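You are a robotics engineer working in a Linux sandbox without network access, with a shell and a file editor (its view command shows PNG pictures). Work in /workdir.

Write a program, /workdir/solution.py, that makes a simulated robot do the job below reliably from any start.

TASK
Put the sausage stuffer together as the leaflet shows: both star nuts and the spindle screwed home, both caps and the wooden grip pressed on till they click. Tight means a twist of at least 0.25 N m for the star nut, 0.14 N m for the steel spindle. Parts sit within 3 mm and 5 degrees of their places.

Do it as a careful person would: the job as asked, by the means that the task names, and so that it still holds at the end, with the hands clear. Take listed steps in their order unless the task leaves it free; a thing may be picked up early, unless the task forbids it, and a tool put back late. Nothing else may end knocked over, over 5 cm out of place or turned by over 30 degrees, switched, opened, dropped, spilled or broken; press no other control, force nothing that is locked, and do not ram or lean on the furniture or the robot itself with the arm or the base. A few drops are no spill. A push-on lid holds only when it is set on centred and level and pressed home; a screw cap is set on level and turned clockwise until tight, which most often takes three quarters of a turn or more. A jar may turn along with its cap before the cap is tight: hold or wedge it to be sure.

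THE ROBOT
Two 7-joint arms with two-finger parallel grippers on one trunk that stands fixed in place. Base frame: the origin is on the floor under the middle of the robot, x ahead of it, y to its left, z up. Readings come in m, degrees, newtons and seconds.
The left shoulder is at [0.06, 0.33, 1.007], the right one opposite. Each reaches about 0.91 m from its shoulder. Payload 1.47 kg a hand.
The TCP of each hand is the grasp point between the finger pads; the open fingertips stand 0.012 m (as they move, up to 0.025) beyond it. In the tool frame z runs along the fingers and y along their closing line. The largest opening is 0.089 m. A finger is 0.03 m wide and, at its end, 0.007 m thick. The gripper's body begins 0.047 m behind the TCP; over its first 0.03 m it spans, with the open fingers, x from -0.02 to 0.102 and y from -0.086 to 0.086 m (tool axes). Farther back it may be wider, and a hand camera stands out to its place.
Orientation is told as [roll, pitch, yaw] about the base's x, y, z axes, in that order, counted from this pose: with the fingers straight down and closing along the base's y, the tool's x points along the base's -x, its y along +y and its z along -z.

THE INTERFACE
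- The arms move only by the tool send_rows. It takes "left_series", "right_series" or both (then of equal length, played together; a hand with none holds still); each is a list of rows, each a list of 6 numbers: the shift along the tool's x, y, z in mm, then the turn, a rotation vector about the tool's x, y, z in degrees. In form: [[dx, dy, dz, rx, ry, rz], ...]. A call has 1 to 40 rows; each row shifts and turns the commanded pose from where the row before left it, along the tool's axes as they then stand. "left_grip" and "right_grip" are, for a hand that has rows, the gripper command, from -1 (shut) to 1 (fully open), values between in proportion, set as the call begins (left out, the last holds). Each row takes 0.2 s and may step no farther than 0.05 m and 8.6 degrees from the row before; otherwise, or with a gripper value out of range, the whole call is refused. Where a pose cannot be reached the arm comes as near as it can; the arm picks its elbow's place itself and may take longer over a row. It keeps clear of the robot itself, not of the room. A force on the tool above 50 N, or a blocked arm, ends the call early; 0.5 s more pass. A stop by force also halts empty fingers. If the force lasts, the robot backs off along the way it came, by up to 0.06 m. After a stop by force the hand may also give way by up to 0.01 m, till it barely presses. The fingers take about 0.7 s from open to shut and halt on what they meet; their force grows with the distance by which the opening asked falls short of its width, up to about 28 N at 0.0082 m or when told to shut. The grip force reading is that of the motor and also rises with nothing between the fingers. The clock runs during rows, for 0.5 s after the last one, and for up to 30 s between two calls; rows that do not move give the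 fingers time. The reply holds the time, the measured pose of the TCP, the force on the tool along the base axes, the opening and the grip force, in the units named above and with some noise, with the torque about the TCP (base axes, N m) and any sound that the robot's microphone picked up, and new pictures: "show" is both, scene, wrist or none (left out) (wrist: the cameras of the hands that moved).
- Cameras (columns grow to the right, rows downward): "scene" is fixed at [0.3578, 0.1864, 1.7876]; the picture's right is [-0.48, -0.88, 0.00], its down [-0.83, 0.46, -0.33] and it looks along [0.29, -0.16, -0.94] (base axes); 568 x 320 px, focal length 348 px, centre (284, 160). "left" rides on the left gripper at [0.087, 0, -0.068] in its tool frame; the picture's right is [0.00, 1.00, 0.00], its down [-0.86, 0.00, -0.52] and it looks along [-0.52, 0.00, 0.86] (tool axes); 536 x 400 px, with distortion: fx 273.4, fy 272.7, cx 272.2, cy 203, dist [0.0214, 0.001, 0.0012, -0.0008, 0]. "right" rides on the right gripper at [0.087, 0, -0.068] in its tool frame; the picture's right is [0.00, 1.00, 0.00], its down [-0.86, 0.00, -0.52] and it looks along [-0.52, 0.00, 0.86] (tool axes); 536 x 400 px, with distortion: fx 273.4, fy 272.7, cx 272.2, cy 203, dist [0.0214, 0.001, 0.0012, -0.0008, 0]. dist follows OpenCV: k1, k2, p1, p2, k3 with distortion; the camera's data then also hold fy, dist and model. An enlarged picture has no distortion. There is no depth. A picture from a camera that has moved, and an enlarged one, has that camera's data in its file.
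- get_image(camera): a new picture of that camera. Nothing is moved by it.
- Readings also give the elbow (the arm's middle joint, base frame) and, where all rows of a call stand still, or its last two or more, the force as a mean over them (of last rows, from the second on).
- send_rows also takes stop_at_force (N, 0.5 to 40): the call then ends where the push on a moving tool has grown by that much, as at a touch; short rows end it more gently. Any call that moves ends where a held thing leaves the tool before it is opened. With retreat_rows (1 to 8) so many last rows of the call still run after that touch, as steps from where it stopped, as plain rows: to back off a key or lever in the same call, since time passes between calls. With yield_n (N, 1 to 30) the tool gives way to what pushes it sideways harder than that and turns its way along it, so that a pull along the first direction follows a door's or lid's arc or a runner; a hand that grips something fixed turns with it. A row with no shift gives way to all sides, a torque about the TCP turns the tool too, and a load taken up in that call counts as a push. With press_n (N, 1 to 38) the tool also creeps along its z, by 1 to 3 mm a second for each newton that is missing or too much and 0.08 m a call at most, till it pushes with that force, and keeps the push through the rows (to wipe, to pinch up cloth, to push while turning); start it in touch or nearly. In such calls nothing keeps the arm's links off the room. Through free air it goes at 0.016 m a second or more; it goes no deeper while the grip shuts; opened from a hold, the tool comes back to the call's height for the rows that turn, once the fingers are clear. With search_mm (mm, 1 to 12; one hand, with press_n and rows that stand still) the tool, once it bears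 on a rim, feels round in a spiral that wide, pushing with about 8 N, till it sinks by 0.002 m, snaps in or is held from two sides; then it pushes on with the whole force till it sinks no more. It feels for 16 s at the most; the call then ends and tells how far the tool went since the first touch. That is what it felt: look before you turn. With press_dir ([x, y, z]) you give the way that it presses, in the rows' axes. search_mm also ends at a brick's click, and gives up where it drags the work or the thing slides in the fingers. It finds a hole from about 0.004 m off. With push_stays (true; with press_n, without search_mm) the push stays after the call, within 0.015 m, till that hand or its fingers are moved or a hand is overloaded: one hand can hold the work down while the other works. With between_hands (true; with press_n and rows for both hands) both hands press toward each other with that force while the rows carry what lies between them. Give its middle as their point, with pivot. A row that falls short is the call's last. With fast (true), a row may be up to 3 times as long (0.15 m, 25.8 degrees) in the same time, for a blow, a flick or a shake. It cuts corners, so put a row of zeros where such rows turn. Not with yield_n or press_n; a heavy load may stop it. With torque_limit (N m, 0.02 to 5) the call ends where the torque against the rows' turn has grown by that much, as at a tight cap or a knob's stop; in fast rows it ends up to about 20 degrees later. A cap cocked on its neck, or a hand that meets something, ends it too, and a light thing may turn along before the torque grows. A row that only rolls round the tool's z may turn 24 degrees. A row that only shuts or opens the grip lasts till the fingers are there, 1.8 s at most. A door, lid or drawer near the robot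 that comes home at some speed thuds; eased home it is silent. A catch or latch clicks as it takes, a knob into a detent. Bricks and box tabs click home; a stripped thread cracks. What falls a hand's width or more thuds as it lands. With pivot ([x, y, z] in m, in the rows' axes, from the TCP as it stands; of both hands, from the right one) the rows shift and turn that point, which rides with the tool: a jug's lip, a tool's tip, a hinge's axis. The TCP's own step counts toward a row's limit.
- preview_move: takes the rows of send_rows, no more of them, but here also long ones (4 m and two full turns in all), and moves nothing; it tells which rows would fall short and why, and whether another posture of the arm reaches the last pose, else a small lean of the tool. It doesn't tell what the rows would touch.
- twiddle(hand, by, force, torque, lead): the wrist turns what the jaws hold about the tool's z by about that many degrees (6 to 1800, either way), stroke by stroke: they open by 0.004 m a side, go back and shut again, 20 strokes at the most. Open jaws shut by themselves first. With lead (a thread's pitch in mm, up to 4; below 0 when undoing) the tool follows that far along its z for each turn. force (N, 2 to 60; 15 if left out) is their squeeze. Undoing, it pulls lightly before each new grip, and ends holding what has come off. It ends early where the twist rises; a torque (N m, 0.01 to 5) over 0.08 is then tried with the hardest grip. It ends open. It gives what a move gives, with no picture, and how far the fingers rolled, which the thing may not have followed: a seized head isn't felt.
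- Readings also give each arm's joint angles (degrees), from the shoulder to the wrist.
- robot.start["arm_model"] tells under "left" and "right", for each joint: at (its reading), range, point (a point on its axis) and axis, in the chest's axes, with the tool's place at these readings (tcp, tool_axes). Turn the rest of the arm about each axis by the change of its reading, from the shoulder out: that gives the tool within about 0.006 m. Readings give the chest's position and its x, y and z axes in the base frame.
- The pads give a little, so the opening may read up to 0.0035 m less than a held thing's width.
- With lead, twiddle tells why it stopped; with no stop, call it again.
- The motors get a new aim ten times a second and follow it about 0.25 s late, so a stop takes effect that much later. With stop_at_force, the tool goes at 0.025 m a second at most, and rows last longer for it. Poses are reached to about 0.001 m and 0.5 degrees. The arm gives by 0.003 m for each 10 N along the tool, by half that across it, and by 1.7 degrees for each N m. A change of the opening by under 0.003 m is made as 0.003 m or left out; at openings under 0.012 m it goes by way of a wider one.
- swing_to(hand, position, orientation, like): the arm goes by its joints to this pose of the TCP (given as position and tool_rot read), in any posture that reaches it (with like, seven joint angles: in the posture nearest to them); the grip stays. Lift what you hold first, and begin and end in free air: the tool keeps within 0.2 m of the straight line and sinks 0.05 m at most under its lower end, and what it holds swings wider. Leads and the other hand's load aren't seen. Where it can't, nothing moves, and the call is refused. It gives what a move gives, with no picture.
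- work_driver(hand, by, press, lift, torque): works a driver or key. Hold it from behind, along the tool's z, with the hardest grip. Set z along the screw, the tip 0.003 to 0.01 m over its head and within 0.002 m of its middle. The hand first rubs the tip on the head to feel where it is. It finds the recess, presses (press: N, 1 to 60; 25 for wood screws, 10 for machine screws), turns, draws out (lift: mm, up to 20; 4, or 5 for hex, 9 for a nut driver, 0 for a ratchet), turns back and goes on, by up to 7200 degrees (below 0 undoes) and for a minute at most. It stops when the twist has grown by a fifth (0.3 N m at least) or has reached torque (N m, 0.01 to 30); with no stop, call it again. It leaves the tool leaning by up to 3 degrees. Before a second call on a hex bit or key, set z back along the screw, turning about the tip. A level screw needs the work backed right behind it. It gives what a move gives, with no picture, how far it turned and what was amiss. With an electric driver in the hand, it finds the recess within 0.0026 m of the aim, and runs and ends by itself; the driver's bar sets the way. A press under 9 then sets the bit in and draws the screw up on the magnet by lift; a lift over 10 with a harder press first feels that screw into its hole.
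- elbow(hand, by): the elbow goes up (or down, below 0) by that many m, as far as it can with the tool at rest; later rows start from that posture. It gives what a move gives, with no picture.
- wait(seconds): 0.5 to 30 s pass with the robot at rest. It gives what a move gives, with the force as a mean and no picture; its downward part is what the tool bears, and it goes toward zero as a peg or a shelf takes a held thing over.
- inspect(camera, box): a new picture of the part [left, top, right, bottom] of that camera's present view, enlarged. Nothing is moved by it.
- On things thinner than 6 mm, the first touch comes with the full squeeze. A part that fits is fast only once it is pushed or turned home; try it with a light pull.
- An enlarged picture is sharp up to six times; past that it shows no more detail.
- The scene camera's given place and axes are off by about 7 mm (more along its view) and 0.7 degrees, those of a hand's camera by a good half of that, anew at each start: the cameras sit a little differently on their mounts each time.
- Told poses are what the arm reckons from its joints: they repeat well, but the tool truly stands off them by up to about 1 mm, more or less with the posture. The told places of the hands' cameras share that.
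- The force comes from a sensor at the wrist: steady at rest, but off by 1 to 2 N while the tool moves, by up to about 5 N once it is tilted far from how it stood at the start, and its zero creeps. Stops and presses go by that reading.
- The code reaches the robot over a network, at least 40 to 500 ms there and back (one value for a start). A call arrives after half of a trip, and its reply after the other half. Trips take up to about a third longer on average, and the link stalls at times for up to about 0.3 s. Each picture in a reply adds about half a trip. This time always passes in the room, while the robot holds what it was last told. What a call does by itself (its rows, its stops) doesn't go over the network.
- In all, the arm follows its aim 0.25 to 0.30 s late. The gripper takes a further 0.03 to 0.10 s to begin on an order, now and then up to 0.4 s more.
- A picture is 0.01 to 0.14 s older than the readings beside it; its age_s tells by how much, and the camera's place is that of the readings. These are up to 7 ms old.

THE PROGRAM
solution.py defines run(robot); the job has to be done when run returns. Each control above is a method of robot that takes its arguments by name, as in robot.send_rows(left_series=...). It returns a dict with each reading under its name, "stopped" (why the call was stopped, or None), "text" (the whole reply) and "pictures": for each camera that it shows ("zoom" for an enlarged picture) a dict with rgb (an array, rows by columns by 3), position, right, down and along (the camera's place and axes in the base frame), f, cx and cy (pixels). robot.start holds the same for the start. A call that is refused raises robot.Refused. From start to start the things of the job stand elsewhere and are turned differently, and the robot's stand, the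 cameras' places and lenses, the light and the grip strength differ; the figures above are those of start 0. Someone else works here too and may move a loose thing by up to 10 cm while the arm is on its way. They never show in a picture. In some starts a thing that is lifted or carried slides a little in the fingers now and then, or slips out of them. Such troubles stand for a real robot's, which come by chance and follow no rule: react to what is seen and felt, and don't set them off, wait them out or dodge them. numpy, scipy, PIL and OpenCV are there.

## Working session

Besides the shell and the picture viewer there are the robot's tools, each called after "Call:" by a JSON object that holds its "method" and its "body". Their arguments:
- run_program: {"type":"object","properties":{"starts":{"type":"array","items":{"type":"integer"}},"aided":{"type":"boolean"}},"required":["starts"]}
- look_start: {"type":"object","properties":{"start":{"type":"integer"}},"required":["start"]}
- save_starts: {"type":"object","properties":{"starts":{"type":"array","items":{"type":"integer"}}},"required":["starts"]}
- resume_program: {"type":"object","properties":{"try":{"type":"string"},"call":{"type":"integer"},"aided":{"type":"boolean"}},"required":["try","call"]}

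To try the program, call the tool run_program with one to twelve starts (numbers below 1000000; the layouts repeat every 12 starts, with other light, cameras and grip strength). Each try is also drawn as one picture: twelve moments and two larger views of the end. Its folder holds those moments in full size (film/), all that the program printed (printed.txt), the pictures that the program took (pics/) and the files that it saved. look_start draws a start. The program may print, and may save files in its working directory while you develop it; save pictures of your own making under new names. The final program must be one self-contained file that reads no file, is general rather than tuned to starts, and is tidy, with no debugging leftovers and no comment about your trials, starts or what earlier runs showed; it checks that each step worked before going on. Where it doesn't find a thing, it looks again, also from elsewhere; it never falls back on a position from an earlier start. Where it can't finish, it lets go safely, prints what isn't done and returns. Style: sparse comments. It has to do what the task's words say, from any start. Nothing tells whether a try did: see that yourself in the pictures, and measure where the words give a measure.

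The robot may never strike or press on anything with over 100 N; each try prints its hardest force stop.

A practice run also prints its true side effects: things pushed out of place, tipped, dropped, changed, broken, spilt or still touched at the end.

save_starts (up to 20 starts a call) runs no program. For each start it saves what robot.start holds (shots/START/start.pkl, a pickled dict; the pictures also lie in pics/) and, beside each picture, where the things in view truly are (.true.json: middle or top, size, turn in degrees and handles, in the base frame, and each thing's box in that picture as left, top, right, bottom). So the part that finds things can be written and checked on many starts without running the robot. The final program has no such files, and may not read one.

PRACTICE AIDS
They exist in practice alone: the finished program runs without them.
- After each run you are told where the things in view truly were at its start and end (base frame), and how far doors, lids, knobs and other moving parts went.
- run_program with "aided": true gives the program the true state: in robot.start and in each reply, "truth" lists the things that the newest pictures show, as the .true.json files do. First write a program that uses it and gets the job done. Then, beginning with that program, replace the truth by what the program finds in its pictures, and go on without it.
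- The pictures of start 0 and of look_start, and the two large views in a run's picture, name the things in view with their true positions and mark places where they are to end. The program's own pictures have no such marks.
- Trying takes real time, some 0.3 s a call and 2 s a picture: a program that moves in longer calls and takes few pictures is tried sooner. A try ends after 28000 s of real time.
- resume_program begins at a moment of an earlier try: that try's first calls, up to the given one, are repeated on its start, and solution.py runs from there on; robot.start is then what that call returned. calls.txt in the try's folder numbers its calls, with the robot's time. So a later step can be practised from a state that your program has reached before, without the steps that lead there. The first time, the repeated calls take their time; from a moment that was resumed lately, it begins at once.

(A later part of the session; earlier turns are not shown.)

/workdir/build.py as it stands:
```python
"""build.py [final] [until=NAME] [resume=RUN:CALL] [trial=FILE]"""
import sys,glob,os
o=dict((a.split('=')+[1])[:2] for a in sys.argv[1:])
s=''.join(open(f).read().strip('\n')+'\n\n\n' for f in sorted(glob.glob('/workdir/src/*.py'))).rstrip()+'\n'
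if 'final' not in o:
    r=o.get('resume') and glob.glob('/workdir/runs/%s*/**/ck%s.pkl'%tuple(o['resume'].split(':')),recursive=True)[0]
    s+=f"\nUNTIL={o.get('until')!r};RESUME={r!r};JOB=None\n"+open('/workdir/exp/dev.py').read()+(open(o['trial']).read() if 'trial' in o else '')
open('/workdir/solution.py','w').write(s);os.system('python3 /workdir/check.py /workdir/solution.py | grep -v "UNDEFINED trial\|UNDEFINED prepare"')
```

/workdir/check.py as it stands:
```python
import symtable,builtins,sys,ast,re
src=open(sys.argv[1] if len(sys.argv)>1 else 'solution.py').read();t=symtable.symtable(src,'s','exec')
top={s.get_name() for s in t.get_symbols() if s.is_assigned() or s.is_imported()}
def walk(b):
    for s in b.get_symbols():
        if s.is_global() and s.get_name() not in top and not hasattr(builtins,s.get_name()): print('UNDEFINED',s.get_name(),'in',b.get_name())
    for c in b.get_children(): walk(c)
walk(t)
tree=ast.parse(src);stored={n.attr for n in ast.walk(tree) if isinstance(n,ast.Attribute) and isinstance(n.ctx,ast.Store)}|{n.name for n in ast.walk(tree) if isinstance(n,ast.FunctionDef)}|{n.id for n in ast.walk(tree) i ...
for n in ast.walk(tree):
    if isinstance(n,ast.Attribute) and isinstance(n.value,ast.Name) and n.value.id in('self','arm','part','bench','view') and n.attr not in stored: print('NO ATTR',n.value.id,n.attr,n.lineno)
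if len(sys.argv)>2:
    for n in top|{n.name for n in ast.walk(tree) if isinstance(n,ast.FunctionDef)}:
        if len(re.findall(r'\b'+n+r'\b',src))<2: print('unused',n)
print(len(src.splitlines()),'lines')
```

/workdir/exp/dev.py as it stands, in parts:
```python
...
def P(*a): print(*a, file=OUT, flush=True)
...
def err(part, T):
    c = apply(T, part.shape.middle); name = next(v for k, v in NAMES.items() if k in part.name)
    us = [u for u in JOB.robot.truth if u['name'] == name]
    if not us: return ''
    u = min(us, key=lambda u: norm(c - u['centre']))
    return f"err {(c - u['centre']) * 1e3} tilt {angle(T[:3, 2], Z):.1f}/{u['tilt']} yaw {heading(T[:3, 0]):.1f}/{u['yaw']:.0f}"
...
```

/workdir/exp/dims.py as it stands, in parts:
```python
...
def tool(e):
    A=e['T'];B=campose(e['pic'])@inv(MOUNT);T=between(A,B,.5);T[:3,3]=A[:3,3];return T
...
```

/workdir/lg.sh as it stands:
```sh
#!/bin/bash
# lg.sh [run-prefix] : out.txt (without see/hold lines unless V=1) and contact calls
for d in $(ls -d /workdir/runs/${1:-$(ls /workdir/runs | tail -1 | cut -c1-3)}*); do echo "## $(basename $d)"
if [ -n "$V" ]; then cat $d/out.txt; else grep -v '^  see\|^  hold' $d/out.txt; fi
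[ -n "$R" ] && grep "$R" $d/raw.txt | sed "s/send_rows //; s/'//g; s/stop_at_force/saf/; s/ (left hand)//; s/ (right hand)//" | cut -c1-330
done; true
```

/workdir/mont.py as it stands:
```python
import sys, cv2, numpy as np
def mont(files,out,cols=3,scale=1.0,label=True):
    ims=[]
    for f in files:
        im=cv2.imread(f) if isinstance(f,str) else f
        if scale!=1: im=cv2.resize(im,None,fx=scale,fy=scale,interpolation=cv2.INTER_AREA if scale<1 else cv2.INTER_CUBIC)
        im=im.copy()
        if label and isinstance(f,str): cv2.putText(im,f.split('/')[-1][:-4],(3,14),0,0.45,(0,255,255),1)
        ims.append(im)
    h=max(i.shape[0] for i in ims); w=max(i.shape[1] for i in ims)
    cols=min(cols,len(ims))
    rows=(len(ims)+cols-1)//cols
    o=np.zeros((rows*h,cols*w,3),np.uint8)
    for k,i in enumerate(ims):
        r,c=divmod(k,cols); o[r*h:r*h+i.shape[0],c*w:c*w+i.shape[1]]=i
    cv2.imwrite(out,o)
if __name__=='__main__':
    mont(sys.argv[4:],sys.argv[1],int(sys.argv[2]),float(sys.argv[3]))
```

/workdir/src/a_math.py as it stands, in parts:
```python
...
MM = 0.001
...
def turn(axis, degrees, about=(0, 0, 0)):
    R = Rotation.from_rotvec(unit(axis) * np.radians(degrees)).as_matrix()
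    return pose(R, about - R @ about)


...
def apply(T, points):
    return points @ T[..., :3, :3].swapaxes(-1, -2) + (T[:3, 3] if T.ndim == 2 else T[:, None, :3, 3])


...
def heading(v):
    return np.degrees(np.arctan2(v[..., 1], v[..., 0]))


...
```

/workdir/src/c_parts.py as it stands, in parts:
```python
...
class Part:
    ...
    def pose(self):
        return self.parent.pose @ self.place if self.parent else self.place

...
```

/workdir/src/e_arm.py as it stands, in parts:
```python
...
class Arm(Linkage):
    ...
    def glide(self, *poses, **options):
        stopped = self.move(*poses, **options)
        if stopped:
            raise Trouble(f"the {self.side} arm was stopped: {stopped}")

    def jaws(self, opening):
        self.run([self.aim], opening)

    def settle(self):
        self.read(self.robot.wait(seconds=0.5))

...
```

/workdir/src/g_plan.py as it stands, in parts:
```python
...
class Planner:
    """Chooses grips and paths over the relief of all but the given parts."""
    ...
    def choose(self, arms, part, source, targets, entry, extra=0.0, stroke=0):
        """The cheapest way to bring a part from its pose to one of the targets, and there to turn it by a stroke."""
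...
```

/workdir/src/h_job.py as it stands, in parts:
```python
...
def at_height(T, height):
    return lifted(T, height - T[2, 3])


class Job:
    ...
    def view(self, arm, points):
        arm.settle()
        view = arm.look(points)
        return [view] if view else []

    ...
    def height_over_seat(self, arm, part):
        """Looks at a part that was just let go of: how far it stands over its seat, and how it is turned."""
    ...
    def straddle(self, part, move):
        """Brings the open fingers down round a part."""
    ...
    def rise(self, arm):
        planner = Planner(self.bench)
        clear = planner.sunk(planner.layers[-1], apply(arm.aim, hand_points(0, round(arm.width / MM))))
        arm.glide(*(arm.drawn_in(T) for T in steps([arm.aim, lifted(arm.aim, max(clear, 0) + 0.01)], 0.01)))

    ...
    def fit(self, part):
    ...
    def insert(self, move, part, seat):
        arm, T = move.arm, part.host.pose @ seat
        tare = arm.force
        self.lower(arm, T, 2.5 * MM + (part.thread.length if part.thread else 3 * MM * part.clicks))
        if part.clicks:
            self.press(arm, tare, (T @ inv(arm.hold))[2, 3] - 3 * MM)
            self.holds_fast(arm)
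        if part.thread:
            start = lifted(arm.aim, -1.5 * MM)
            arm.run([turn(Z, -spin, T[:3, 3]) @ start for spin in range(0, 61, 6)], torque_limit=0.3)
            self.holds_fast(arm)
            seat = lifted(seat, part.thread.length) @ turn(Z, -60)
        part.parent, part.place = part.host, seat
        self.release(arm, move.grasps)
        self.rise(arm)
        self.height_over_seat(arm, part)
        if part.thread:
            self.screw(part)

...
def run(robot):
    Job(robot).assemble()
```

```bash
cd /workdir && sed -i 's/os.system(.python3/os.system(r'"'"'python3/' build.py && V=1 ./lg.sh; cat runs/023*/raw.txt | cut -c1-200; cat runs/023*/calls.txt | tail -22
```

```text
## 023_start4
spindle 0.20 [-0.1 -0.5 -0.5] 42.2
spindle 0.31 [-0.1  0.   1.1] 30.5
spindle 0.30 [-0.   0.2  1.4] 40.2
spindle 0.10 [-0.1  0.3  7. ] 29.2
spindle 0.11 [-0.2 -0.8 11.6] 28.7
spindle 0.37 [-0.1  0.2  1.3] 6.9
spindle 0.31 [-0.1  0.1  1.2] 54.0
spindle 0.32 [-0.1  0.   1.1] 59.0
spindle 0.34 [-0.1  0.1  1.2] 68.8
spindle 0.37 [-0.1  0.2  1.4] 73.5
spindle 0.50 [-0.   0.   1.1] 92.2
spindle 0.50 [-0.   0.   1.1] 92.3
spindle 0.50 [-0.  0.  1.] 92.4
spindle 0.50 [-0.1  0.   1.1] 92.5
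 over spindle r1 1.1 err [ 0.5 -0.4  1. ] tilt 0.0/0 yaw 92.3/-178
== ck 469 fit handwheel [216s]
 pick handwheel left cost 0.0 tilt 0 call 469
  see handwheel r2 0.60 [ 0.8 -0.1 -0.1] err [-0.2 -0.  -0.1] tilt 0.0/0 yaw 91.8/92
  see handwheel r3 0.57 [ 0.2  0.  -0. ] err [-0.   0.  -0.1] tilt 0.0/0 yaw 91.8/92
  hold r4 0.62 w6.0 [-0.6  0.1  0.5] [ 0.1 -0.2  0.2] err [-0.4  0.3 -0. ] tilt 0.3/0 yaw 91.6/92
Trouble('the left arm was stopped: stopped in row 21 (left hand): the held thing left the tool; the commanded pose is now the measured one') glide:760 < travel:1202 < approach:1259 < offer:1386 < fit:1380 < <lambda>:1525 < <lambda>:1595 < assemble:1478 < run:1590
== ck 484 crash [235s]
end call 484 [235s]
465 wait {'seconds': 0.5} t982 [659.2  82.5 969.9] F [ 0.  -0.3 -0.3] Mz -0.01 w 48.3 g 0.0  
467 send_rows {'series': 1} t983 [666.4 112.5 989.9] F [ 0.1 -0.2 -0.1] Mz -0.01 w 48.3 g 0.1  
468 wait {'seconds': 0.5} t984 [666.2 111.7 989.6] F [ 0.1 -0.2 -0.2] Mz -0.01 w 48.3 g 0.0  
470 send_rows {'series': 1, 'grip': -0.64} t987 [666.2 111.7 989.6] F [ 0.1 -0.3 -0.1] Mz 0.0 w 16.5 g 0.0  
471 send_rows {'series': 30} t994 [565.2 491.5 821. ] F [ 0.2 -0.5 -0.1] Mz -0.01 w 16.5 g 0.0  
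472 wait {'seconds': 0.5} t995 [565.  492.  820.9] F [ 0.3 -0.3 -0.2] Mz -0.01 w 16.5 g 0.1  
474 send_rows {'series': 6} t997 [563.8 537.1 788.5] F [-0.2 -0.4 -0.3] Mz -0.03 w 16.5 g 0.0  
475 wait {'seconds': 0.5} t998 [564.2 537.9 789.2] F [-0.1 -0.3 -0.2] Mz -0.01 w 16.5 g 0.0  
477 send_rows {'series': 1} t1000 [564.1 537.  781. ] F [ 0.  -0.5 -0.4] Mz -0.01 w 16.5 g 0.0  
478 send_rows {'series': 6, 'stop_at_force': 8} t1002 [564.3 537.5 765.8] F [ 0.1 -0.1 -0.3] Mz 0.0 w 16.5 g 0.1  
479 send_rows {'series': 1, 'grip': -1.0} t1003 [564.4 537.6 765.8] F [ 0.  -0.3  2. ] Mz -0.01 w 6.0 g 23.0  
480 wait {'seconds': 0.5} t1004 [564.4 537.6 765.8] F [ 0.3 -0.3  2.4] Mz -0.01 w 6.0 g 23.1  
481 send_rows {'series': 5} t1006 [564.1 537.8 790.7] F [ 0.2 -0.2 -0.7] Mz -0.01 w 6.0 g 23.6  
482 wait {'seconds': 0.5} t1007 [564.  537.8 790.2] F [ 0.2 -0.1 -0.8] Mz -0.01 w 6.0 g 23.6  
484 send_rows {'series': 31} t1012 [625.4 293.9 948.1] F [ 0.1 -0.1 -0.1] Mz 0.0 w 0.0 g 17.5 row 21 (left hand): the held thing left the tool {'heard': 'thud'}
463 978.6 s send_rows
464 980.5 s send_rows
465 981.7 s wait
466 981.9 s inspect
467 983.0 s send_rows
468 984.1 s wait
469 984.2 s inspect
470 987.1 s send_rows
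471 993.9 s send_rows
472 995.0 s wait
473 995.1 s inspect
474 997.3 s send_rows
475 998.4 s wait
476 998.5 s inspect
477 999.9 s send_rows
478 1001.8 s send_rows
479 1002.9 s send_rows
480 1004.0 s wait
481 1005.6 s send_rows
482 1006.7 s wait
483 1006.8 s inspect
484 1011.7 s send_rows
```

```bash
cd /workdir && ls runs/023*/film; python3 -c "
import cv2
print(cv2.imread('runs/023_start4/film.png').shape)"; cat runs/023*/printed.txt | head
```

```text
00_768s.png
01_809s.png
02_809s.png
03_854s.png
04_854s.png
05_905s.png
06_905s.png
07_955s.png
08_955s.png
09_1006s.png
10_1006s.png
11_1012s.png
(1000, 1280, 3)
```

View /workdir/runs/023_start4/film.png

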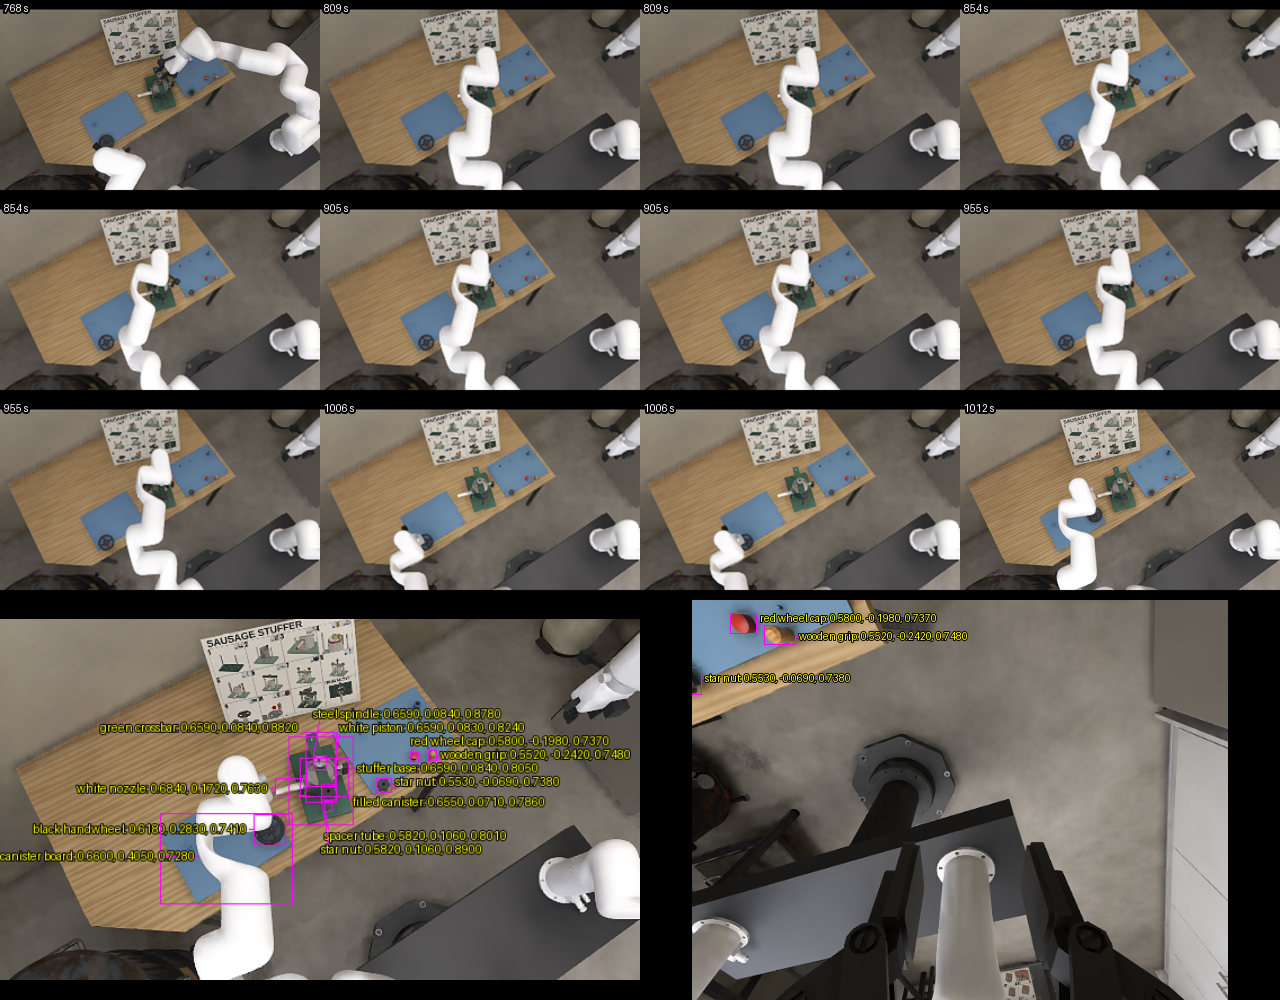

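```bash
cd /workdir && sed -i '/print(part.name, f.{support/d' src/h_job.py && cat > exp/tr6.py <<'EOF'
def trial(j,m,seat):
    sp=j.parts[10]
    j.height_over_seat(j.active,sp); sp.place=at_height(sp.place,sp.seats[0][2,3])
    move=Planner(j.bench,sp).choose(j.arms,sp,sp.pose,sp.pose[None],0,stroke=120);arm=move.arm
    j.straddle(sp,move);axis=sp.pose[:3,3];start=arm.aim
    def tw(): return arm.torque[2]+np.cross(arm.tool[:3,3]-axis,arm.force)[2]
    def go(spins):
        arm.glide(start);arm.settle();t=tw();arm.jaws(0);o=[f'shut {tw()-t:.2f}']
        for s in spins:
            arm.run([turn(Z,-s,axis)@start]);o.append(f'{(heading(start[:3,1])-heading(arm.tool[:3,1])+180)%360-180:.1f}:{tw()-t:.2f}')
        arm.jaws(move.grasps.opening*MM);j.view(arm,apply(sp.pose,sp.shape.cloud));P(*o,arm.sounds,err(sp,sp.pose))
    go(range(2,13,2))
    go(range(-2,-25,-2))
    go(range(4,81,4))
    go(range(2,13,2))
    go(range(-1,-7,-1))
    go(range(4,21,4))
    j.rise(arm);j.height_over_seat(arm,sp); sp.place=at_height(sp.place,sp.seats[0][2,3])
    for p in j.parts[11:]: j.fit(p)
EOF
python3 build.py resume=022:464 trial=exp/tr6.py
```

```text
1611 lines
```

Call:
{"method": "resume_program", "body": {"try": "022_start4", "call": 464, "aided": true}}

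```text
start 4: the program ran to its end; ended at 1239 s after 219 calls; force stops 0; side effects: none; picture: runs/024_start4/film.png
truly, at the start (base frame, m): stuffer base middle [0.659, 0.084, 0.805], turned 164.0 degrees; filled canister middle [0.697, 0.405, 0.778], turned -90.0 degrees; white nozzle middle [0.72, 0.51, 0.745], turned -90.0 degrees; white piston middle [0.555, 0.307, 0.746], turned 51.0 degrees; green crossbar middle [0.655, -0.145, 0.744], turned -90.0 degrees; spacer tube middle [0.73, -0.105, 0.793], turned -90.0 degrees; spacer tube middle [0.73, -0.175, 0.793], turned -90.0 degrees; black handwheel middle [0.565, 0.498, 0.741], turned 92.0 degrees; star nut middle [0.553, -0.069, 0.738], turned 55.0 degrees; star nut middle [0.58, -0.133, 0.738], turned -90.0 degrees; yellow vent cap middle [0.655, -0.28, 0.741], turned 102.0 degrees; steel spindle middle [0.555, -0.32, 0.738], turned 67.0 degrees; red wheel cap middle [0.58, -0.198, 0.737], turned -90.0 degrees; wooden grip middle [0.552, -0.242, 0.748], turned -39.0 degrees; press parts board middle [0.66, -0.185, 0.739], turned -90.0 degrees; canister board middle [0.66, 0.405, 0.728], turned -90.0 degrees
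truly, at the end (base frame, m): stuffer base middle [0.659, 0.084, 0.805], turned 164.0 degrees; filled canister middle [0.654, 0.071, 0.786], turned 163.0 degrees; white nozzle middle [0.684, 0.172, 0.763], turned 163.0 degrees; white piston middle [0.659, 0.083, 0.824], turned 176.0 degrees; green crossbar middle [0.659, 0.083, 0.882], turned -17.0 degrees; spacer tube middle [0.582, 0.106, 0.801], turned -39.0 degrees; spacer tube middle [0.736, 0.061, 0.801], turned -112.0 degrees; black handwheel middle [0.659, 0.083, 0.925], turned 92.0 degrees; star nut middle [0.553, -0.069, 0.738], turned 55.0 degrees; star nut middle [0.582, 0.106, 0.89], turned -81.0 degrees; yellow vent cap middle [0.632, 0.085, 0.833], turned -120.0 degrees; steel spindle middle [0.659, 0.083, 0.878], turned -178.0 degrees; red wheel cap middle [0.659, 0.083, 0.933], turned -113.0 degrees; wooden grip middle [0.658, 0.122, 0.945], turned 0.0 degrees; press parts board middle [0.66, -0.185, 0.739], turned -90.0 degrees; leaflet middle [0.981, 0.001, 0.853], turned -108.0 degrees
```

```bash
cd /workdir && V=1 ./lg.sh
```

```text
## 024_start4
 over spindle r1 1.1 err [ 0.5 -0.4  1. ] tilt 0.0/0 yaw 92.2/-178
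  see spindle r2 0.48 [-0.  -0.6  0.1] err [ 0.5 -1.  -0. ] tilt 0.0/0 yaw 92.3/-178
  see spindle r3 0.45 [-0.   0.3  0.2] err [ 0.4 -0.7  0.1] tilt 0.0/0 yaw 92.4/-178
shut -0.01 1.0:0.40 3.4:0.41 5.5:0.36 7.9:0.28 9.6:0.29 11.7:0.26 {'None'} err [0.4 0.3 0.1] tilt 0.0/0 yaw 92.4/-178
shut 0.00 -1.4:-0.26 -3.6:-0.25 -5.5:-0.25 -7.6:-0.25 -9.7:-0.20 -11.5:-0.20 -13.6:-0.18 -15.7:-0.16 -17.8:-0.15 -19.9:-0.12 -21.8:-0.10 -23.9:-0.09 {'None'} err [ 0.4 -0.7  0.1] tilt 0.0/0 yaw 92.4/-154
shut -0.00 3.6:0.10 8.2:0.01 11.6:0.14 15.6:0.17 19.7:0.22 23.7:0.24 27.4:0.25 31.3:0.29 35.5:0.33 39.5:0.30 43.7:0.21 48.1:0.20 52.1:0.11 55.8:0.02 59.8:0.14 63.3:0.35 67.4:0.32 71.6:0.24 75.6:0.22 79.8:0.17 {'None'} err [0.4 0.3 0.1] tilt 0.0/0 yaw 92.4/-178
shut -0.00 1.2:0.42 3.3:0.40 5.9:0.29 7.7:0.30 9.8:0.23 11.9:0.21 {'None'} err [0.4 0.3 0.1] tilt 0.0/0 yaw 92.4/-178
shut 0.00 -0.2:-0.25 -1.5:-0.24 -2.8:-0.25 -3.6:-0.25 -4.6:-0.25 -5.9:-0.24 {'None'} err [ 0.4 -0.7  0.1] tilt 0.0/0 yaw 92.4/-172
shut 0.00 3.4:0.24 7.3:0.31 11.7:0.25 15.8:0.20 20.0:0.16 {'None'} err [0.4 0.3 0.1] tilt 0.0/0 yaw 92.4/-178
 over spindle r4 1.0 err [0.5 0.3 0.9] tilt 0.0/0 yaw -177.9/-178
== ck 575 fit handwheel [117s]
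 pick handwheel left cost 0.0 tilt 0 call 575
  see handwheel r5 0.59 [ 0.9 -0.2 -0.1] err [-0.1 -0.1 -0.1] tilt 0.0/0 yaw 91.8/92
  see handwheel r6 0.57 [ 0.1  0.1 -0.1] err [-0.   0.  -0.1] tilt 0.0/0 yaw 91.8/92
  hold r7 0.61 w6.0 [-0.4  0.2  0.1] [ 0.1 -0.2 -0.2] err [-0.3 -0.4 -0.2] tilt 0.3/0 yaw 91.8/92
  see spindle r8 0.36 [-0.5 -0.4  0.1] err [ 0.1 -0.1 -0. ] tilt 0.0/0 yaw -178.0/-178
  see spindle r9 0.46 [-0.1  0.4  0.1] err [-0.   0.3  0. ] tilt 0.0/0 yaw -177.9/-178
  hold r10 0.61 w6.0 [ 0.  -0.   0.2] [0.2 0.1 0.1] err [-0.6 -0.5  0.1] tilt 0.4/1 yaw 92.3/92
== ck 598 insert handwheel [141s]
 lower calls 598 1 off [0.1 0.3 0.5]
 over handwheel r11 1.2 err [-0.2 -0.1 -0. ] tilt 0.0/0 yaw 92.4/92
== ck 606 fit wooden grip [149s]
 pick wooden grip left cost 0.7 tilt 15 call 606
  see wooden grip r12 0.68 [ 0.4 -0.2  0.1] err [-0.  -0.1 -0. ] tilt 0.0/0 yaw -17.3/-39
  see wooden grip r13 0.61 [ 0.1 -0.1 -0. ] err [ 0.1 -0.2 -0. ] tilt 0.0/0 yaw -17.0/-39
  hold r14 0.74 w20.4 [-1.   0.1 -0.3] [-0.4 -0.2 -0.5] err [ 0.9 -0.6 -0.3] tilt 0.7/1 yaw -16.4/-38
  see handwheel r15 0.63 [-0.2  0.  -0.1] err [-0.4 -0.  -0.1] tilt 0.0/0 yaw 92.1/92
  see handwheel r16 0.63 [ 0.  -0.1 -0.1] err [-0.4 -0.2 -0.2] tilt 0.1/0 yaw 92.3/92
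  hold r17 0.69 w20.4 [-0. -0.  0.] [-0. -0.  0.] err [ 0.6  0.1 -0. ] tilt 0.3/0 yaw 17.0/-5
== ck 629 insert wooden grip [173s]
 lower calls 629 1 off [1.  0.2 1. ]
 press calls 630 6 False
 holds_fast calls 636 2 False
 over wooden grip r18 1.6 err [-0.5  0.2  0.4] tilt 0.1/0 yaw 18.5/0
== ck 645 fit red cap [190s]
 pick red cap left cost 1.8 tilt 15 call 645
  see red cap r19 0.80 [ 0.2 -0.4 -0. ] err [-0.1 -0.  -0. ] tilt 0.0/0 yaw -15.7/-90
  see red cap r20 0.71 [0.1 0.1 0. ] err [ 0.   0.1 -0. ] tilt 0.0/0 yaw -20.0/-90
  hold r21 0.76 w21.6 [-0.   0.  -0.3] [-0.1 -0.  -0.2] err [-0.1  0.  -0.2] tilt 0.3/0 yaw -20.0/-90
  see spindle r22 0.50 [ 0.2  0.2 -0. ] err [0.1 0.5 0. ] tilt 0.0/0 yaw -177.9/-178
  see spindle r23 0.48 [ 0.  -0.1  0. ] err [0.2 0.4 0. ] tilt 0.0/0 yaw -177.8/-178
  hold r24 0.70 w21.6 [ 0.2 -0.  -0.2] [0. 0. 0.] err [ 0.  -0.1  0.1] tilt 0.3/0 yaw -42.8/-113
== ck 668 insert red cap [214s]
 lower calls 668 1 off [0.1 0.  2.1]
 press calls 669 5 True
 holds_fast calls 674 2 True
 over red cap r25 1.1 err [0.3 0.5 0.4] tilt 0.0/0 yaw -43.3/-113
```

```bash
cd /workdir && R='^\(63[0-9]\|66[89]\|67[0-8]\|599\|60[01]\) ' ./lg.sh | grep '^[0-9]'
```

```text
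599 {series: 16, saf: 4, yield_n: 2} t1132 [657.9 123.4 948.8] F [0.3 0.  0.1] Mz -0.01 w 6.0 g 23.0 row 16: TOUCH 
600 {series: 1, grip: -0.64} t1133 [657.8 123.3 948.7] F [ 0.1 -0.1 -0.1] Mz -0.01 w 15.9 g 0.1  
601 {series: 3} t1134 [657.5 123.2 974.7] F [ 0.  -0.1 -0.1] Mz -0.02 w 15.9 g 0.1  
630 {series: 10, saf: 4, yield_n: 2} t1177 [656.5 122.7 961.4] F [-0.3  1.4  2.4] Mz -0.02 w 20.4 g 23.9  
631 {series: 1} t1178 [656.2 124.1 959.9] F [0.5 1.6 2.6] Mz -0.03 w 20.4 g 23.9  
632 {series: 1} t1178 [656.4 124.2 959.6] F [-0.4  2.4  5.2] Mz -0.01 w 20.4 g 24.2  
633 {series: 1} t1179 [656.7 125.2 959. ] F [-0.5  1.9  6.8] Mz -0.02 w 20.4 g 23.7  
634 {series: 1} t1180 [656.7 126.1 957.7] F [-0.6  3.   8.1] Mz -0.02 w 20.4 g 23.6  
635 {series: 1} t1181 [656.2 126.2 957. ] F [0.5 2.5 9.4] Mz -0.03 w 20.1 g 24.0  
636 {series: 2} t1182 [656.8 125.9 957.6] F [-0.7  5.3  4.2] Mz -0.02 w 20.1 g 24.3  
637 {series: 1} t1183 [656.4 124.1 960. ] F [0.3 2.5 0.9] Mz -0.01 w 20.1 g 23.6  
638 {series: 1} t1184 [656.9 124.4 959.5] F [0.  3.9 4.5] Mz -0.01 w 20.1 g 23.8  
639 {series: 1, grip: -0.3} t1185 [656.5 124.3 959.7] F [ 0.5  0.1 -0.5] Mz -0.03 w 30.3 g 0.1  
668 {series: 1} t1225 [659.   83.  967.5] F [ 0.3  0.2 -0.4] Mz -0.01 w 21.6 g 24.2  
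669 {series: 8, saf: 4, yield_n: 2} t1227 [659.2  82.9 954.7] F [0.2 0.2 0.8] Mz 0.0 w 21.6 g 23.9 row 8: TOUCH 
670 {series: 1} t1228 [659.3  82.8 954.6] F [0.  0.4 2.7] Mz -0.01 w 21.6 g 24.8  
671 {series: 1} t1229 [659.5  82.6 954.5] F [-0.3  0.8  5.3] Mz 0.0 w 21.6 g 24.2  
672 {series: 1} t1230 [659.4  82.6 954.5] F [0.5 0.5 7.6] Mz 0.0 w 21.6 g 23.9  
673 {series: 1} t1230 [659.5  82.7 953.4] F [-0.1  1.   9.4] Mz -0.01 w 21.6 g 23.8  {heard: snap}
674 {series: 2} t1231 [659.6  82.6 953.4] F [0.  0.1 0.3] Mz 0.01 w 21.6 g 23.6  
675 {series: 1} t1232 [659.7  82.6 953.4] F [ 0.5 -0.2 -5.9] Mz 0.01 w 21.6 g 24.5  
676 {series: 1} t1233 [659.6  82.6 953.4] F [-1.1  1.1 -2.4] Mz 0.01 w 21.6 g 23.9  
677 {series: 1, grip: -0.28} t1234 [659.7  82.6 953.6] F [ 0.1  0.1 -0.2] Mz 0.01 w 32.4 g 0.1  
678 {series: 3} t1236 [659.1  83.1 982.5] F [ 0.3  0.1 -0.3] Mz -0.02 w 32.4 g 0.0  
```

```bash
cd /workdir && ls runs | head -30; ls runs/003*/pics | head -30; ls runs/00[12]*/pics | head -40
```

```text
002_start1
003_start9
005_start9
006_start4
007_start4
008_start8
009_start4
010_start0
010_start1
010_start10
010_start11
010_start2
010_start3
010_start4
010_start5
010_start6
010_start7
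010_start8
010_start9
011_start9
012_start0
012_start1
012_start10
012_start11
012_start2
012_start3
012_start4
012_start5
012_start6
012_start7
000_left.json
000_left.png
000_right.json
000_right.png
000_scene.json
000_scene.png
001_zoom.json
001_zoom.png
002_zoom.json
002_zoom.png
003_zoom.json
003_zoom.png
004_zoom.json
004_zoom.png
005_zoom.json
005_zoom.png
006_zoom.json
006_zoom.png
007_zoom.json
007_zoom.png
008_zoom.json
008_zoom.png
009_zoom.json
009_zoom.png
010_zoom.json
010_zoom.png
011_zoom.json
011_zoom.png
012_zoom.json
012_zoom.png
000_left.json
000_left.png
000_right.json
000_right.png
000_scene.json
000_scene.png
```

```bash
cd /workdir && sed -n 1,60p runs/003*/solution.py | grep -n "inspect" ; grep -n inspect runs/003*/solution.py | head; ls runs/003*/pics/*.png | wc -l; python3 mont.py v/a.png 6 0.35 $(ls runs/003*/pics/*zoom.png | head -18)
```

```text
4:        r=robot.inspect(camera=cam,box=box)
4:        r=robot.inspect(camera=cam,box=box)
19
```

View /workdir/v/a.png

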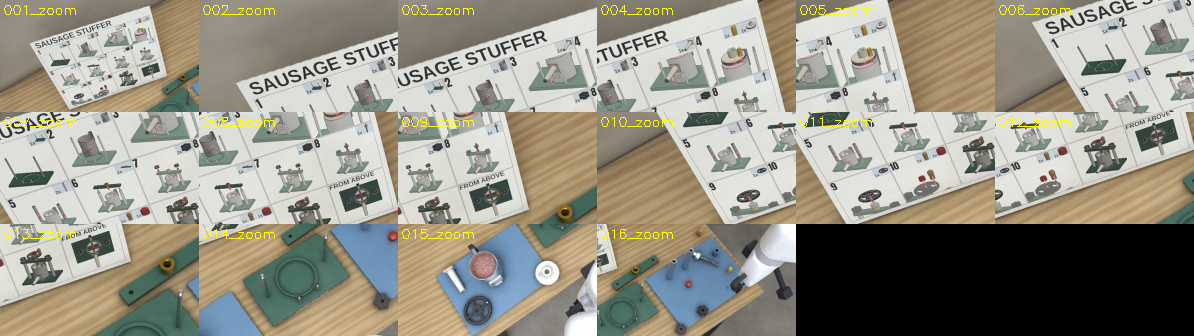

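```bash
cd /workdir && python3 mont.py v/a.png 2 1.2 runs/003*/pics/005_zoom.png runs/003*/pics/012_zoom.png
```

```text
(no output)
```

View /workdir/v/a.png

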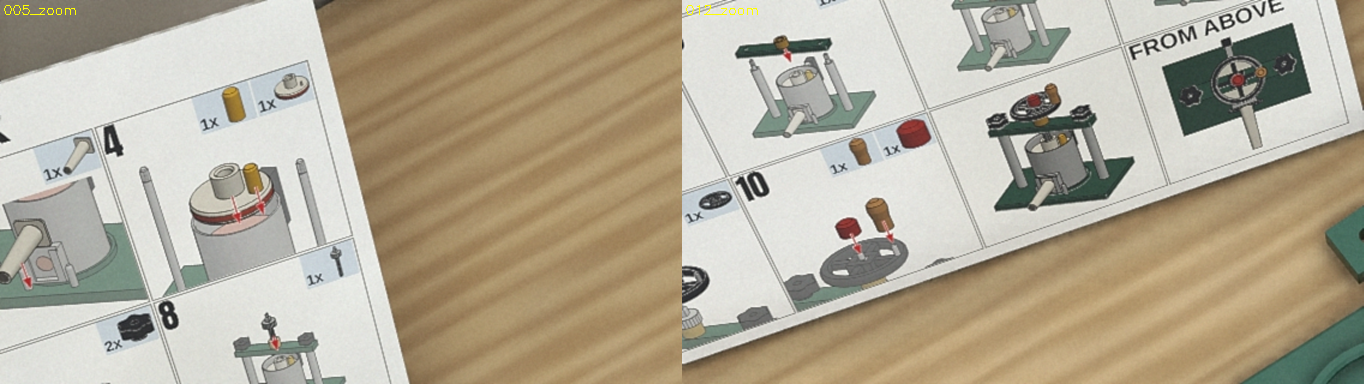

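```bash
cd /workdir && sed -i 's/(T @ inv(arm.hold))\[2, 3\] - 3 \* MM)/(T @ inv(arm.hold))[2, 3] - 7 * MM)/' src/h_job.py && cat > exp/tr7.py <<'EOF'
def trial(j,m,seat):
    j.fit(j.parts[13]);j.fit(j.parts[12])
EOF
python3 build.py resume=024:606 trial=exp/tr7.py
```

```text
1594 lines
```

Call:
{"method": "resume_program", "body": {"try": "024_start4", "call": 606, "aided": true}}

```text
start 4: the program ran to its end; ended at 1238 s after 77 calls; force stops 0; side effects: none; picture: runs/025_start4/film.png
truly, at the start (base frame, m): stuffer base middle [0.659, 0.084, 0.805], turned 164.0 degrees; filled canister middle [0.697, 0.405, 0.778], turned -90.0 degrees; white nozzle middle [0.72, 0.51, 0.745], turned -90.0 degrees; white piston middle [0.555, 0.307, 0.746], turned 51.0 degrees; green crossbar middle [0.655, -0.145, 0.744], turned -90.0 degrees; spacer tube middle [0.73, -0.105, 0.793], turned -90.0 degrees; spacer tube middle [0.73, -0.175, 0.793], turned -90.0 degrees; black handwheel middle [0.565, 0.498, 0.741], turned 92.0 degrees; star nut middle [0.553, -0.069, 0.738], turned 55.0 degrees; star nut middle [0.58, -0.133, 0.738], turned -90.0 degrees; yellow vent cap middle [0.655, -0.28, 0.741], turned 102.0 degrees; steel spindle middle [0.555, -0.32, 0.738], turned 67.0 degrees; red wheel cap middle [0.58, -0.198, 0.737], turned -90.0 degrees; wooden grip middle [0.552, -0.242, 0.748], turned -39.0 degrees; press parts board middle [0.66, -0.185, 0.739], turned -90.0 degrees; canister board middle [0.66, 0.405, 0.728], turned -90.0 degrees
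truly, at the end (base frame, m): stuffer base middle [0.659, 0.084, 0.805], turned 164.0 degrees; filled canister middle [0.654, 0.071, 0.786], turned 163.0 degrees; white nozzle middle [0.684, 0.172, 0.763], turned 163.0 degrees; white piston middle [0.659, 0.083, 0.824], turned 176.0 degrees; green crossbar middle [0.659, 0.083, 0.882], turned -17.0 degrees; spacer tube middle [0.582, 0.106, 0.801], turned -39.0 degrees; spacer tube middle [0.736, 0.061, 0.801], turned -112.0 degrees; black handwheel middle [0.659, 0.083, 0.925], turned 95.0 degrees; star nut middle [0.553, -0.069, 0.738], turned 55.0 degrees; star nut middle [0.582, 0.106, 0.89], turned -81.0 degrees; yellow vent cap middle [0.632, 0.085, 0.833], turned -120.0 degrees; steel spindle middle [0.659, 0.083, 0.878], turned -178.0 degrees; red wheel cap middle [0.659, 0.083, 0.933], turned -14.0 degrees; wooden grip middle [0.656, 0.123, 0.944], turned -61.0 degrees; leaflet middle [0.981, 0.001, 0.853], turned -108.0 degrees; press parts board middle [0.66, -0.185, 0.739], turned -90.0 degrees
```

```bash
cd /workdir && V=1 ./lg.sh; tail -28 runs/025*/raw.txt | cut -c1-170
```

```text
## 025_start4
== ck 606 fit red cap [124s]
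 pick red cap left cost 1.7 tilt 15 call 606
  see red cap r1 0.76 [ 0.3 -0.3 -0. ] err [-0.  0. -0.] tilt 0.0/0 yaw -9.9/-90
  see red cap r2 0.67 [ 0.1  0.  -0.1] err [ 0.1  0.1 -0.1] tilt 0.0/0 yaw -13.1/-90
  hold r3 0.77 w21.6 [-0.1 -0.   0.5] [ 0.1 -0.2  0.1] err [-0.3 -0.5 -0.4] tilt 0.3/0 yaw -13.1/-90
  see spindle r4 0.54 [ 0.  -0.1  0. ] err [-0.   0.2  0. ] tilt 0.0/0 yaw -177.3/-178
  see spindle r5 0.52 [0.1 0.  0. ] err [0.1 0.2 0.1] tilt 0.0/0 yaw -177.6/-178
  hold r6 0.68 w21.6 [-0. -0.  0.] [-0.  0. -0.] err [ 0.5  0.  -0.6] tilt 0.3/0 yaw 62.7/-14
== ck 629 insert red cap [149s]
 lower calls 629 1 off [ 0.2 -0.2  2. ]
 press calls 630 4 True
 holds_fast calls 634 2 True
 over red cap r7 0.9 err [0.2 0.4 0.2] tilt 0.0/0 yaw 61.3/-14
== ck 643 fit wooden grip [165s]
 pick wooden grip left cost 0.7 tilt 15 call 643
  see wooden grip r8 0.71 [ 0.5 -0.2  0.1] err [-0.  -0.1  0. ] tilt 0.0/0 yaw -16.9/-39
  see wooden grip r9 0.65 [ 0.   0.1 -0. ] err [ 0. -0. -0.] tilt 0.0/0 yaw -13.5/-39
  hold r10 0.75 w20.4 [ 0.9 -0.1 -1.4] [0.2 0.2 0.3] err [ 0.4  0.4 -0.1] tilt 0.4/1 yaw -13.8/-39
  see handwheel r11 0.57 [ 0.2  0.8 -0.1] err [ 0.1  0.7 -0.1] tilt 0.0/0 yaw 94.0/94
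  see handwheel r12 0.56 [-0.1  0.  -0.2] err [ 0.   0.7 -0.3] tilt 0.0/0 yaw 94.0/94
  hold r13 0.76 w20.4 [ 0.2 -0.  -0.2] [ 0.  -0.1 -0. ] err [-0.1  0.2  0.2] tilt 0.2/0 yaw -41.3/-66
== ck 666 insert wooden grip [188s]
 lower calls 666 1 off [-0.2 -0.3  1.1]
 press calls 667 7 True
 holds_fast calls 674 2 True
 over wooden grip r14 0.5 err [-0.2 -0.2  0.2] tilt 0.0/0 yaw -40.7/-61
649 wait {'seconds': 0.5} t1197 [ 551.  -240.3  805.5] F [ 0.5  0.1 -0.5] Mz -0.02 w 31.5 g 0.1  
651 send_rows {'series': 1} t1198 [ 551.2 -240.4  798.8] F [0.4 0.1 0. ] Mz -0.01 w 31.5 g 0.1  
652 send_rows {'series': 12, 'stop_at_force': 8} t1201 [ 550.3 -240.1  763. ] F [ 0.2  0.1 -0.1] Mz -0.02 w 31.5 g 0.0  
653 send_rows {'series': 1, 'grip': -1.0} t1202 [ 550.3 -240.   762.7] F [ 0.2  0.2 -0.2] Mz -0.02 w 20.4 g 24.1  
654 wait {'seconds': 0.5} t1204 [ 550.3 -240.   762.7] F [ 0.2  0.4 -0.2] Mz -0.02 w 20.4 g 23.7  
655 send_rows {'series': 5} t1205 [ 550.4 -239.6  788.3] F [ 0.4  0.  -0.5] Mz -0.02 w 20.4 g 23.6  
656 wait {'seconds': 0.5} t1206 [ 550.2 -239.6  787.9] F [ 0.2  0.3 -0.3] Mz -0.02 w 20.4 g 23.8  
658 send_rows {'series': 30} t1214 [ 613.1  112.1 1027. ] F [ 0.4  0.5 -0.5] Mz -0.02 w 20.4 g 24.1  
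659 wait {'seconds': 0.5} t1215 [ 613.2  111.9 1027. ] F [ 0.4  0.3 -0.3] Mz -0.02 w 20.4 g 24.0  
661 send_rows {'series': 5} t1217 [655.  126.2 987.1] F [ 0.6  0.3 -0.3] Mz -0.01 w 20.4 g 23.9  
662 wait {'seconds': 0.5} t1218 [654.9 126.2 987. ] F [ 0.2  0.2 -0.4] Mz -0.02 w 20.4 g 23.8  
664 wait {'seconds': 0.5} t1219 [654.9 126.2 987. ] F [ 0.4  0.1 -0.4] Mz -0.01 w 20.4 g 23.8  
666 send_rows {'series': 1} t1220 [655.1 126.  977. ] F [ 0.3 -0.1 -0.5] Mz 0.0 w 20.4 g 23.6  
667 send_rows {'series': 10, 'stop_at_force': 4, 'yield_n': 2} t1223 [655.1 125.7 959.5] F [0.1 0.4 2.9] Mz -0.01 w 20.4 g 24.4  
668 send_rows {'series': 1} t1224 [654.9 125.8 959.3] F [0.6 0.6 5.3] Mz -0.01 w 20.4 g 24.1  
669 send_rows {'series': 1} t1224 [655.1 125.9 959.2] F [-0.1  0.9  8.3] Mz 0.0 w 20.4 g 24.2  
670 send_rows {'series': 1} t1225 [655.2 125.9 959. ] F [-0.5  1.9 10.9] Mz -0.02 w 20.4 g 24.3  
671 send_rows {'series': 1} t1226 [655.5 126.4 958.6] F [ 0.3  0.7 12.6] Mz -0.01 w 20.4 g 24.0  
672 send_rows {'series': 1} t1227 [656.1 126.6 957.7] F [ 0.3  1.1 13.7] Mz -0.04 w 20.4 g 24.0  
673 send_rows {'series': 1} t1228 [655.8 126.8 954.7] F [ 0.2  0.5 12.3] Mz -0.03 w 20.1 g 23.4  {'heard': 'snap'}
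674 send_rows {'series': 2} t1229 [655.7 126.5 955. ] F [1.9 0.6 4.2] Mz 0.01 w 20.1 g 23.9  
675 send_rows {'series': 1} t1230 [655.3 126.4 955.3] F [ 2.3 -0.1 -1.3] Mz 0.04 w 20.1 g 24.2  
676 send_rows {'series': 1} t1231 [655.2 126.4 955.2] F [-0.5  1.5  3.7] Mz -0.03 w 20.1 g 23.3  
677 send_rows {'series': 1, 'grip': -0.3} t1232 [655.2 126.2 955.4] F [0.4 0.4 0. ] Mz -0.01 w 30.3 g 0.1  
678 send_rows {'series': 5} t1234 [ 654.5  125.6 1002.1] F [ 0.3  0.3 -0.3] Mz -0.01 w 30.3 g 0.0  
679 wait {'seconds': 0.5} t1235 [ 654.6  125.9 1001.8] F [ 0.2  0.2 -0.3] Mz -0.01 w 30.3 g 0.0  
681 send_rows {'series': 2} t1236 [ 664.1   99.1 1029. ] F [ 0.2  0.1 -0.6] Mz -0.01 w 30.3 g 0.1  
682 wait {'seconds': 0.5} t1238 [ 663.8   98.4 1029.8] F [ 0.3  0.1 -0.3] Mz -0.01 w 30.3 g 0.1  
```

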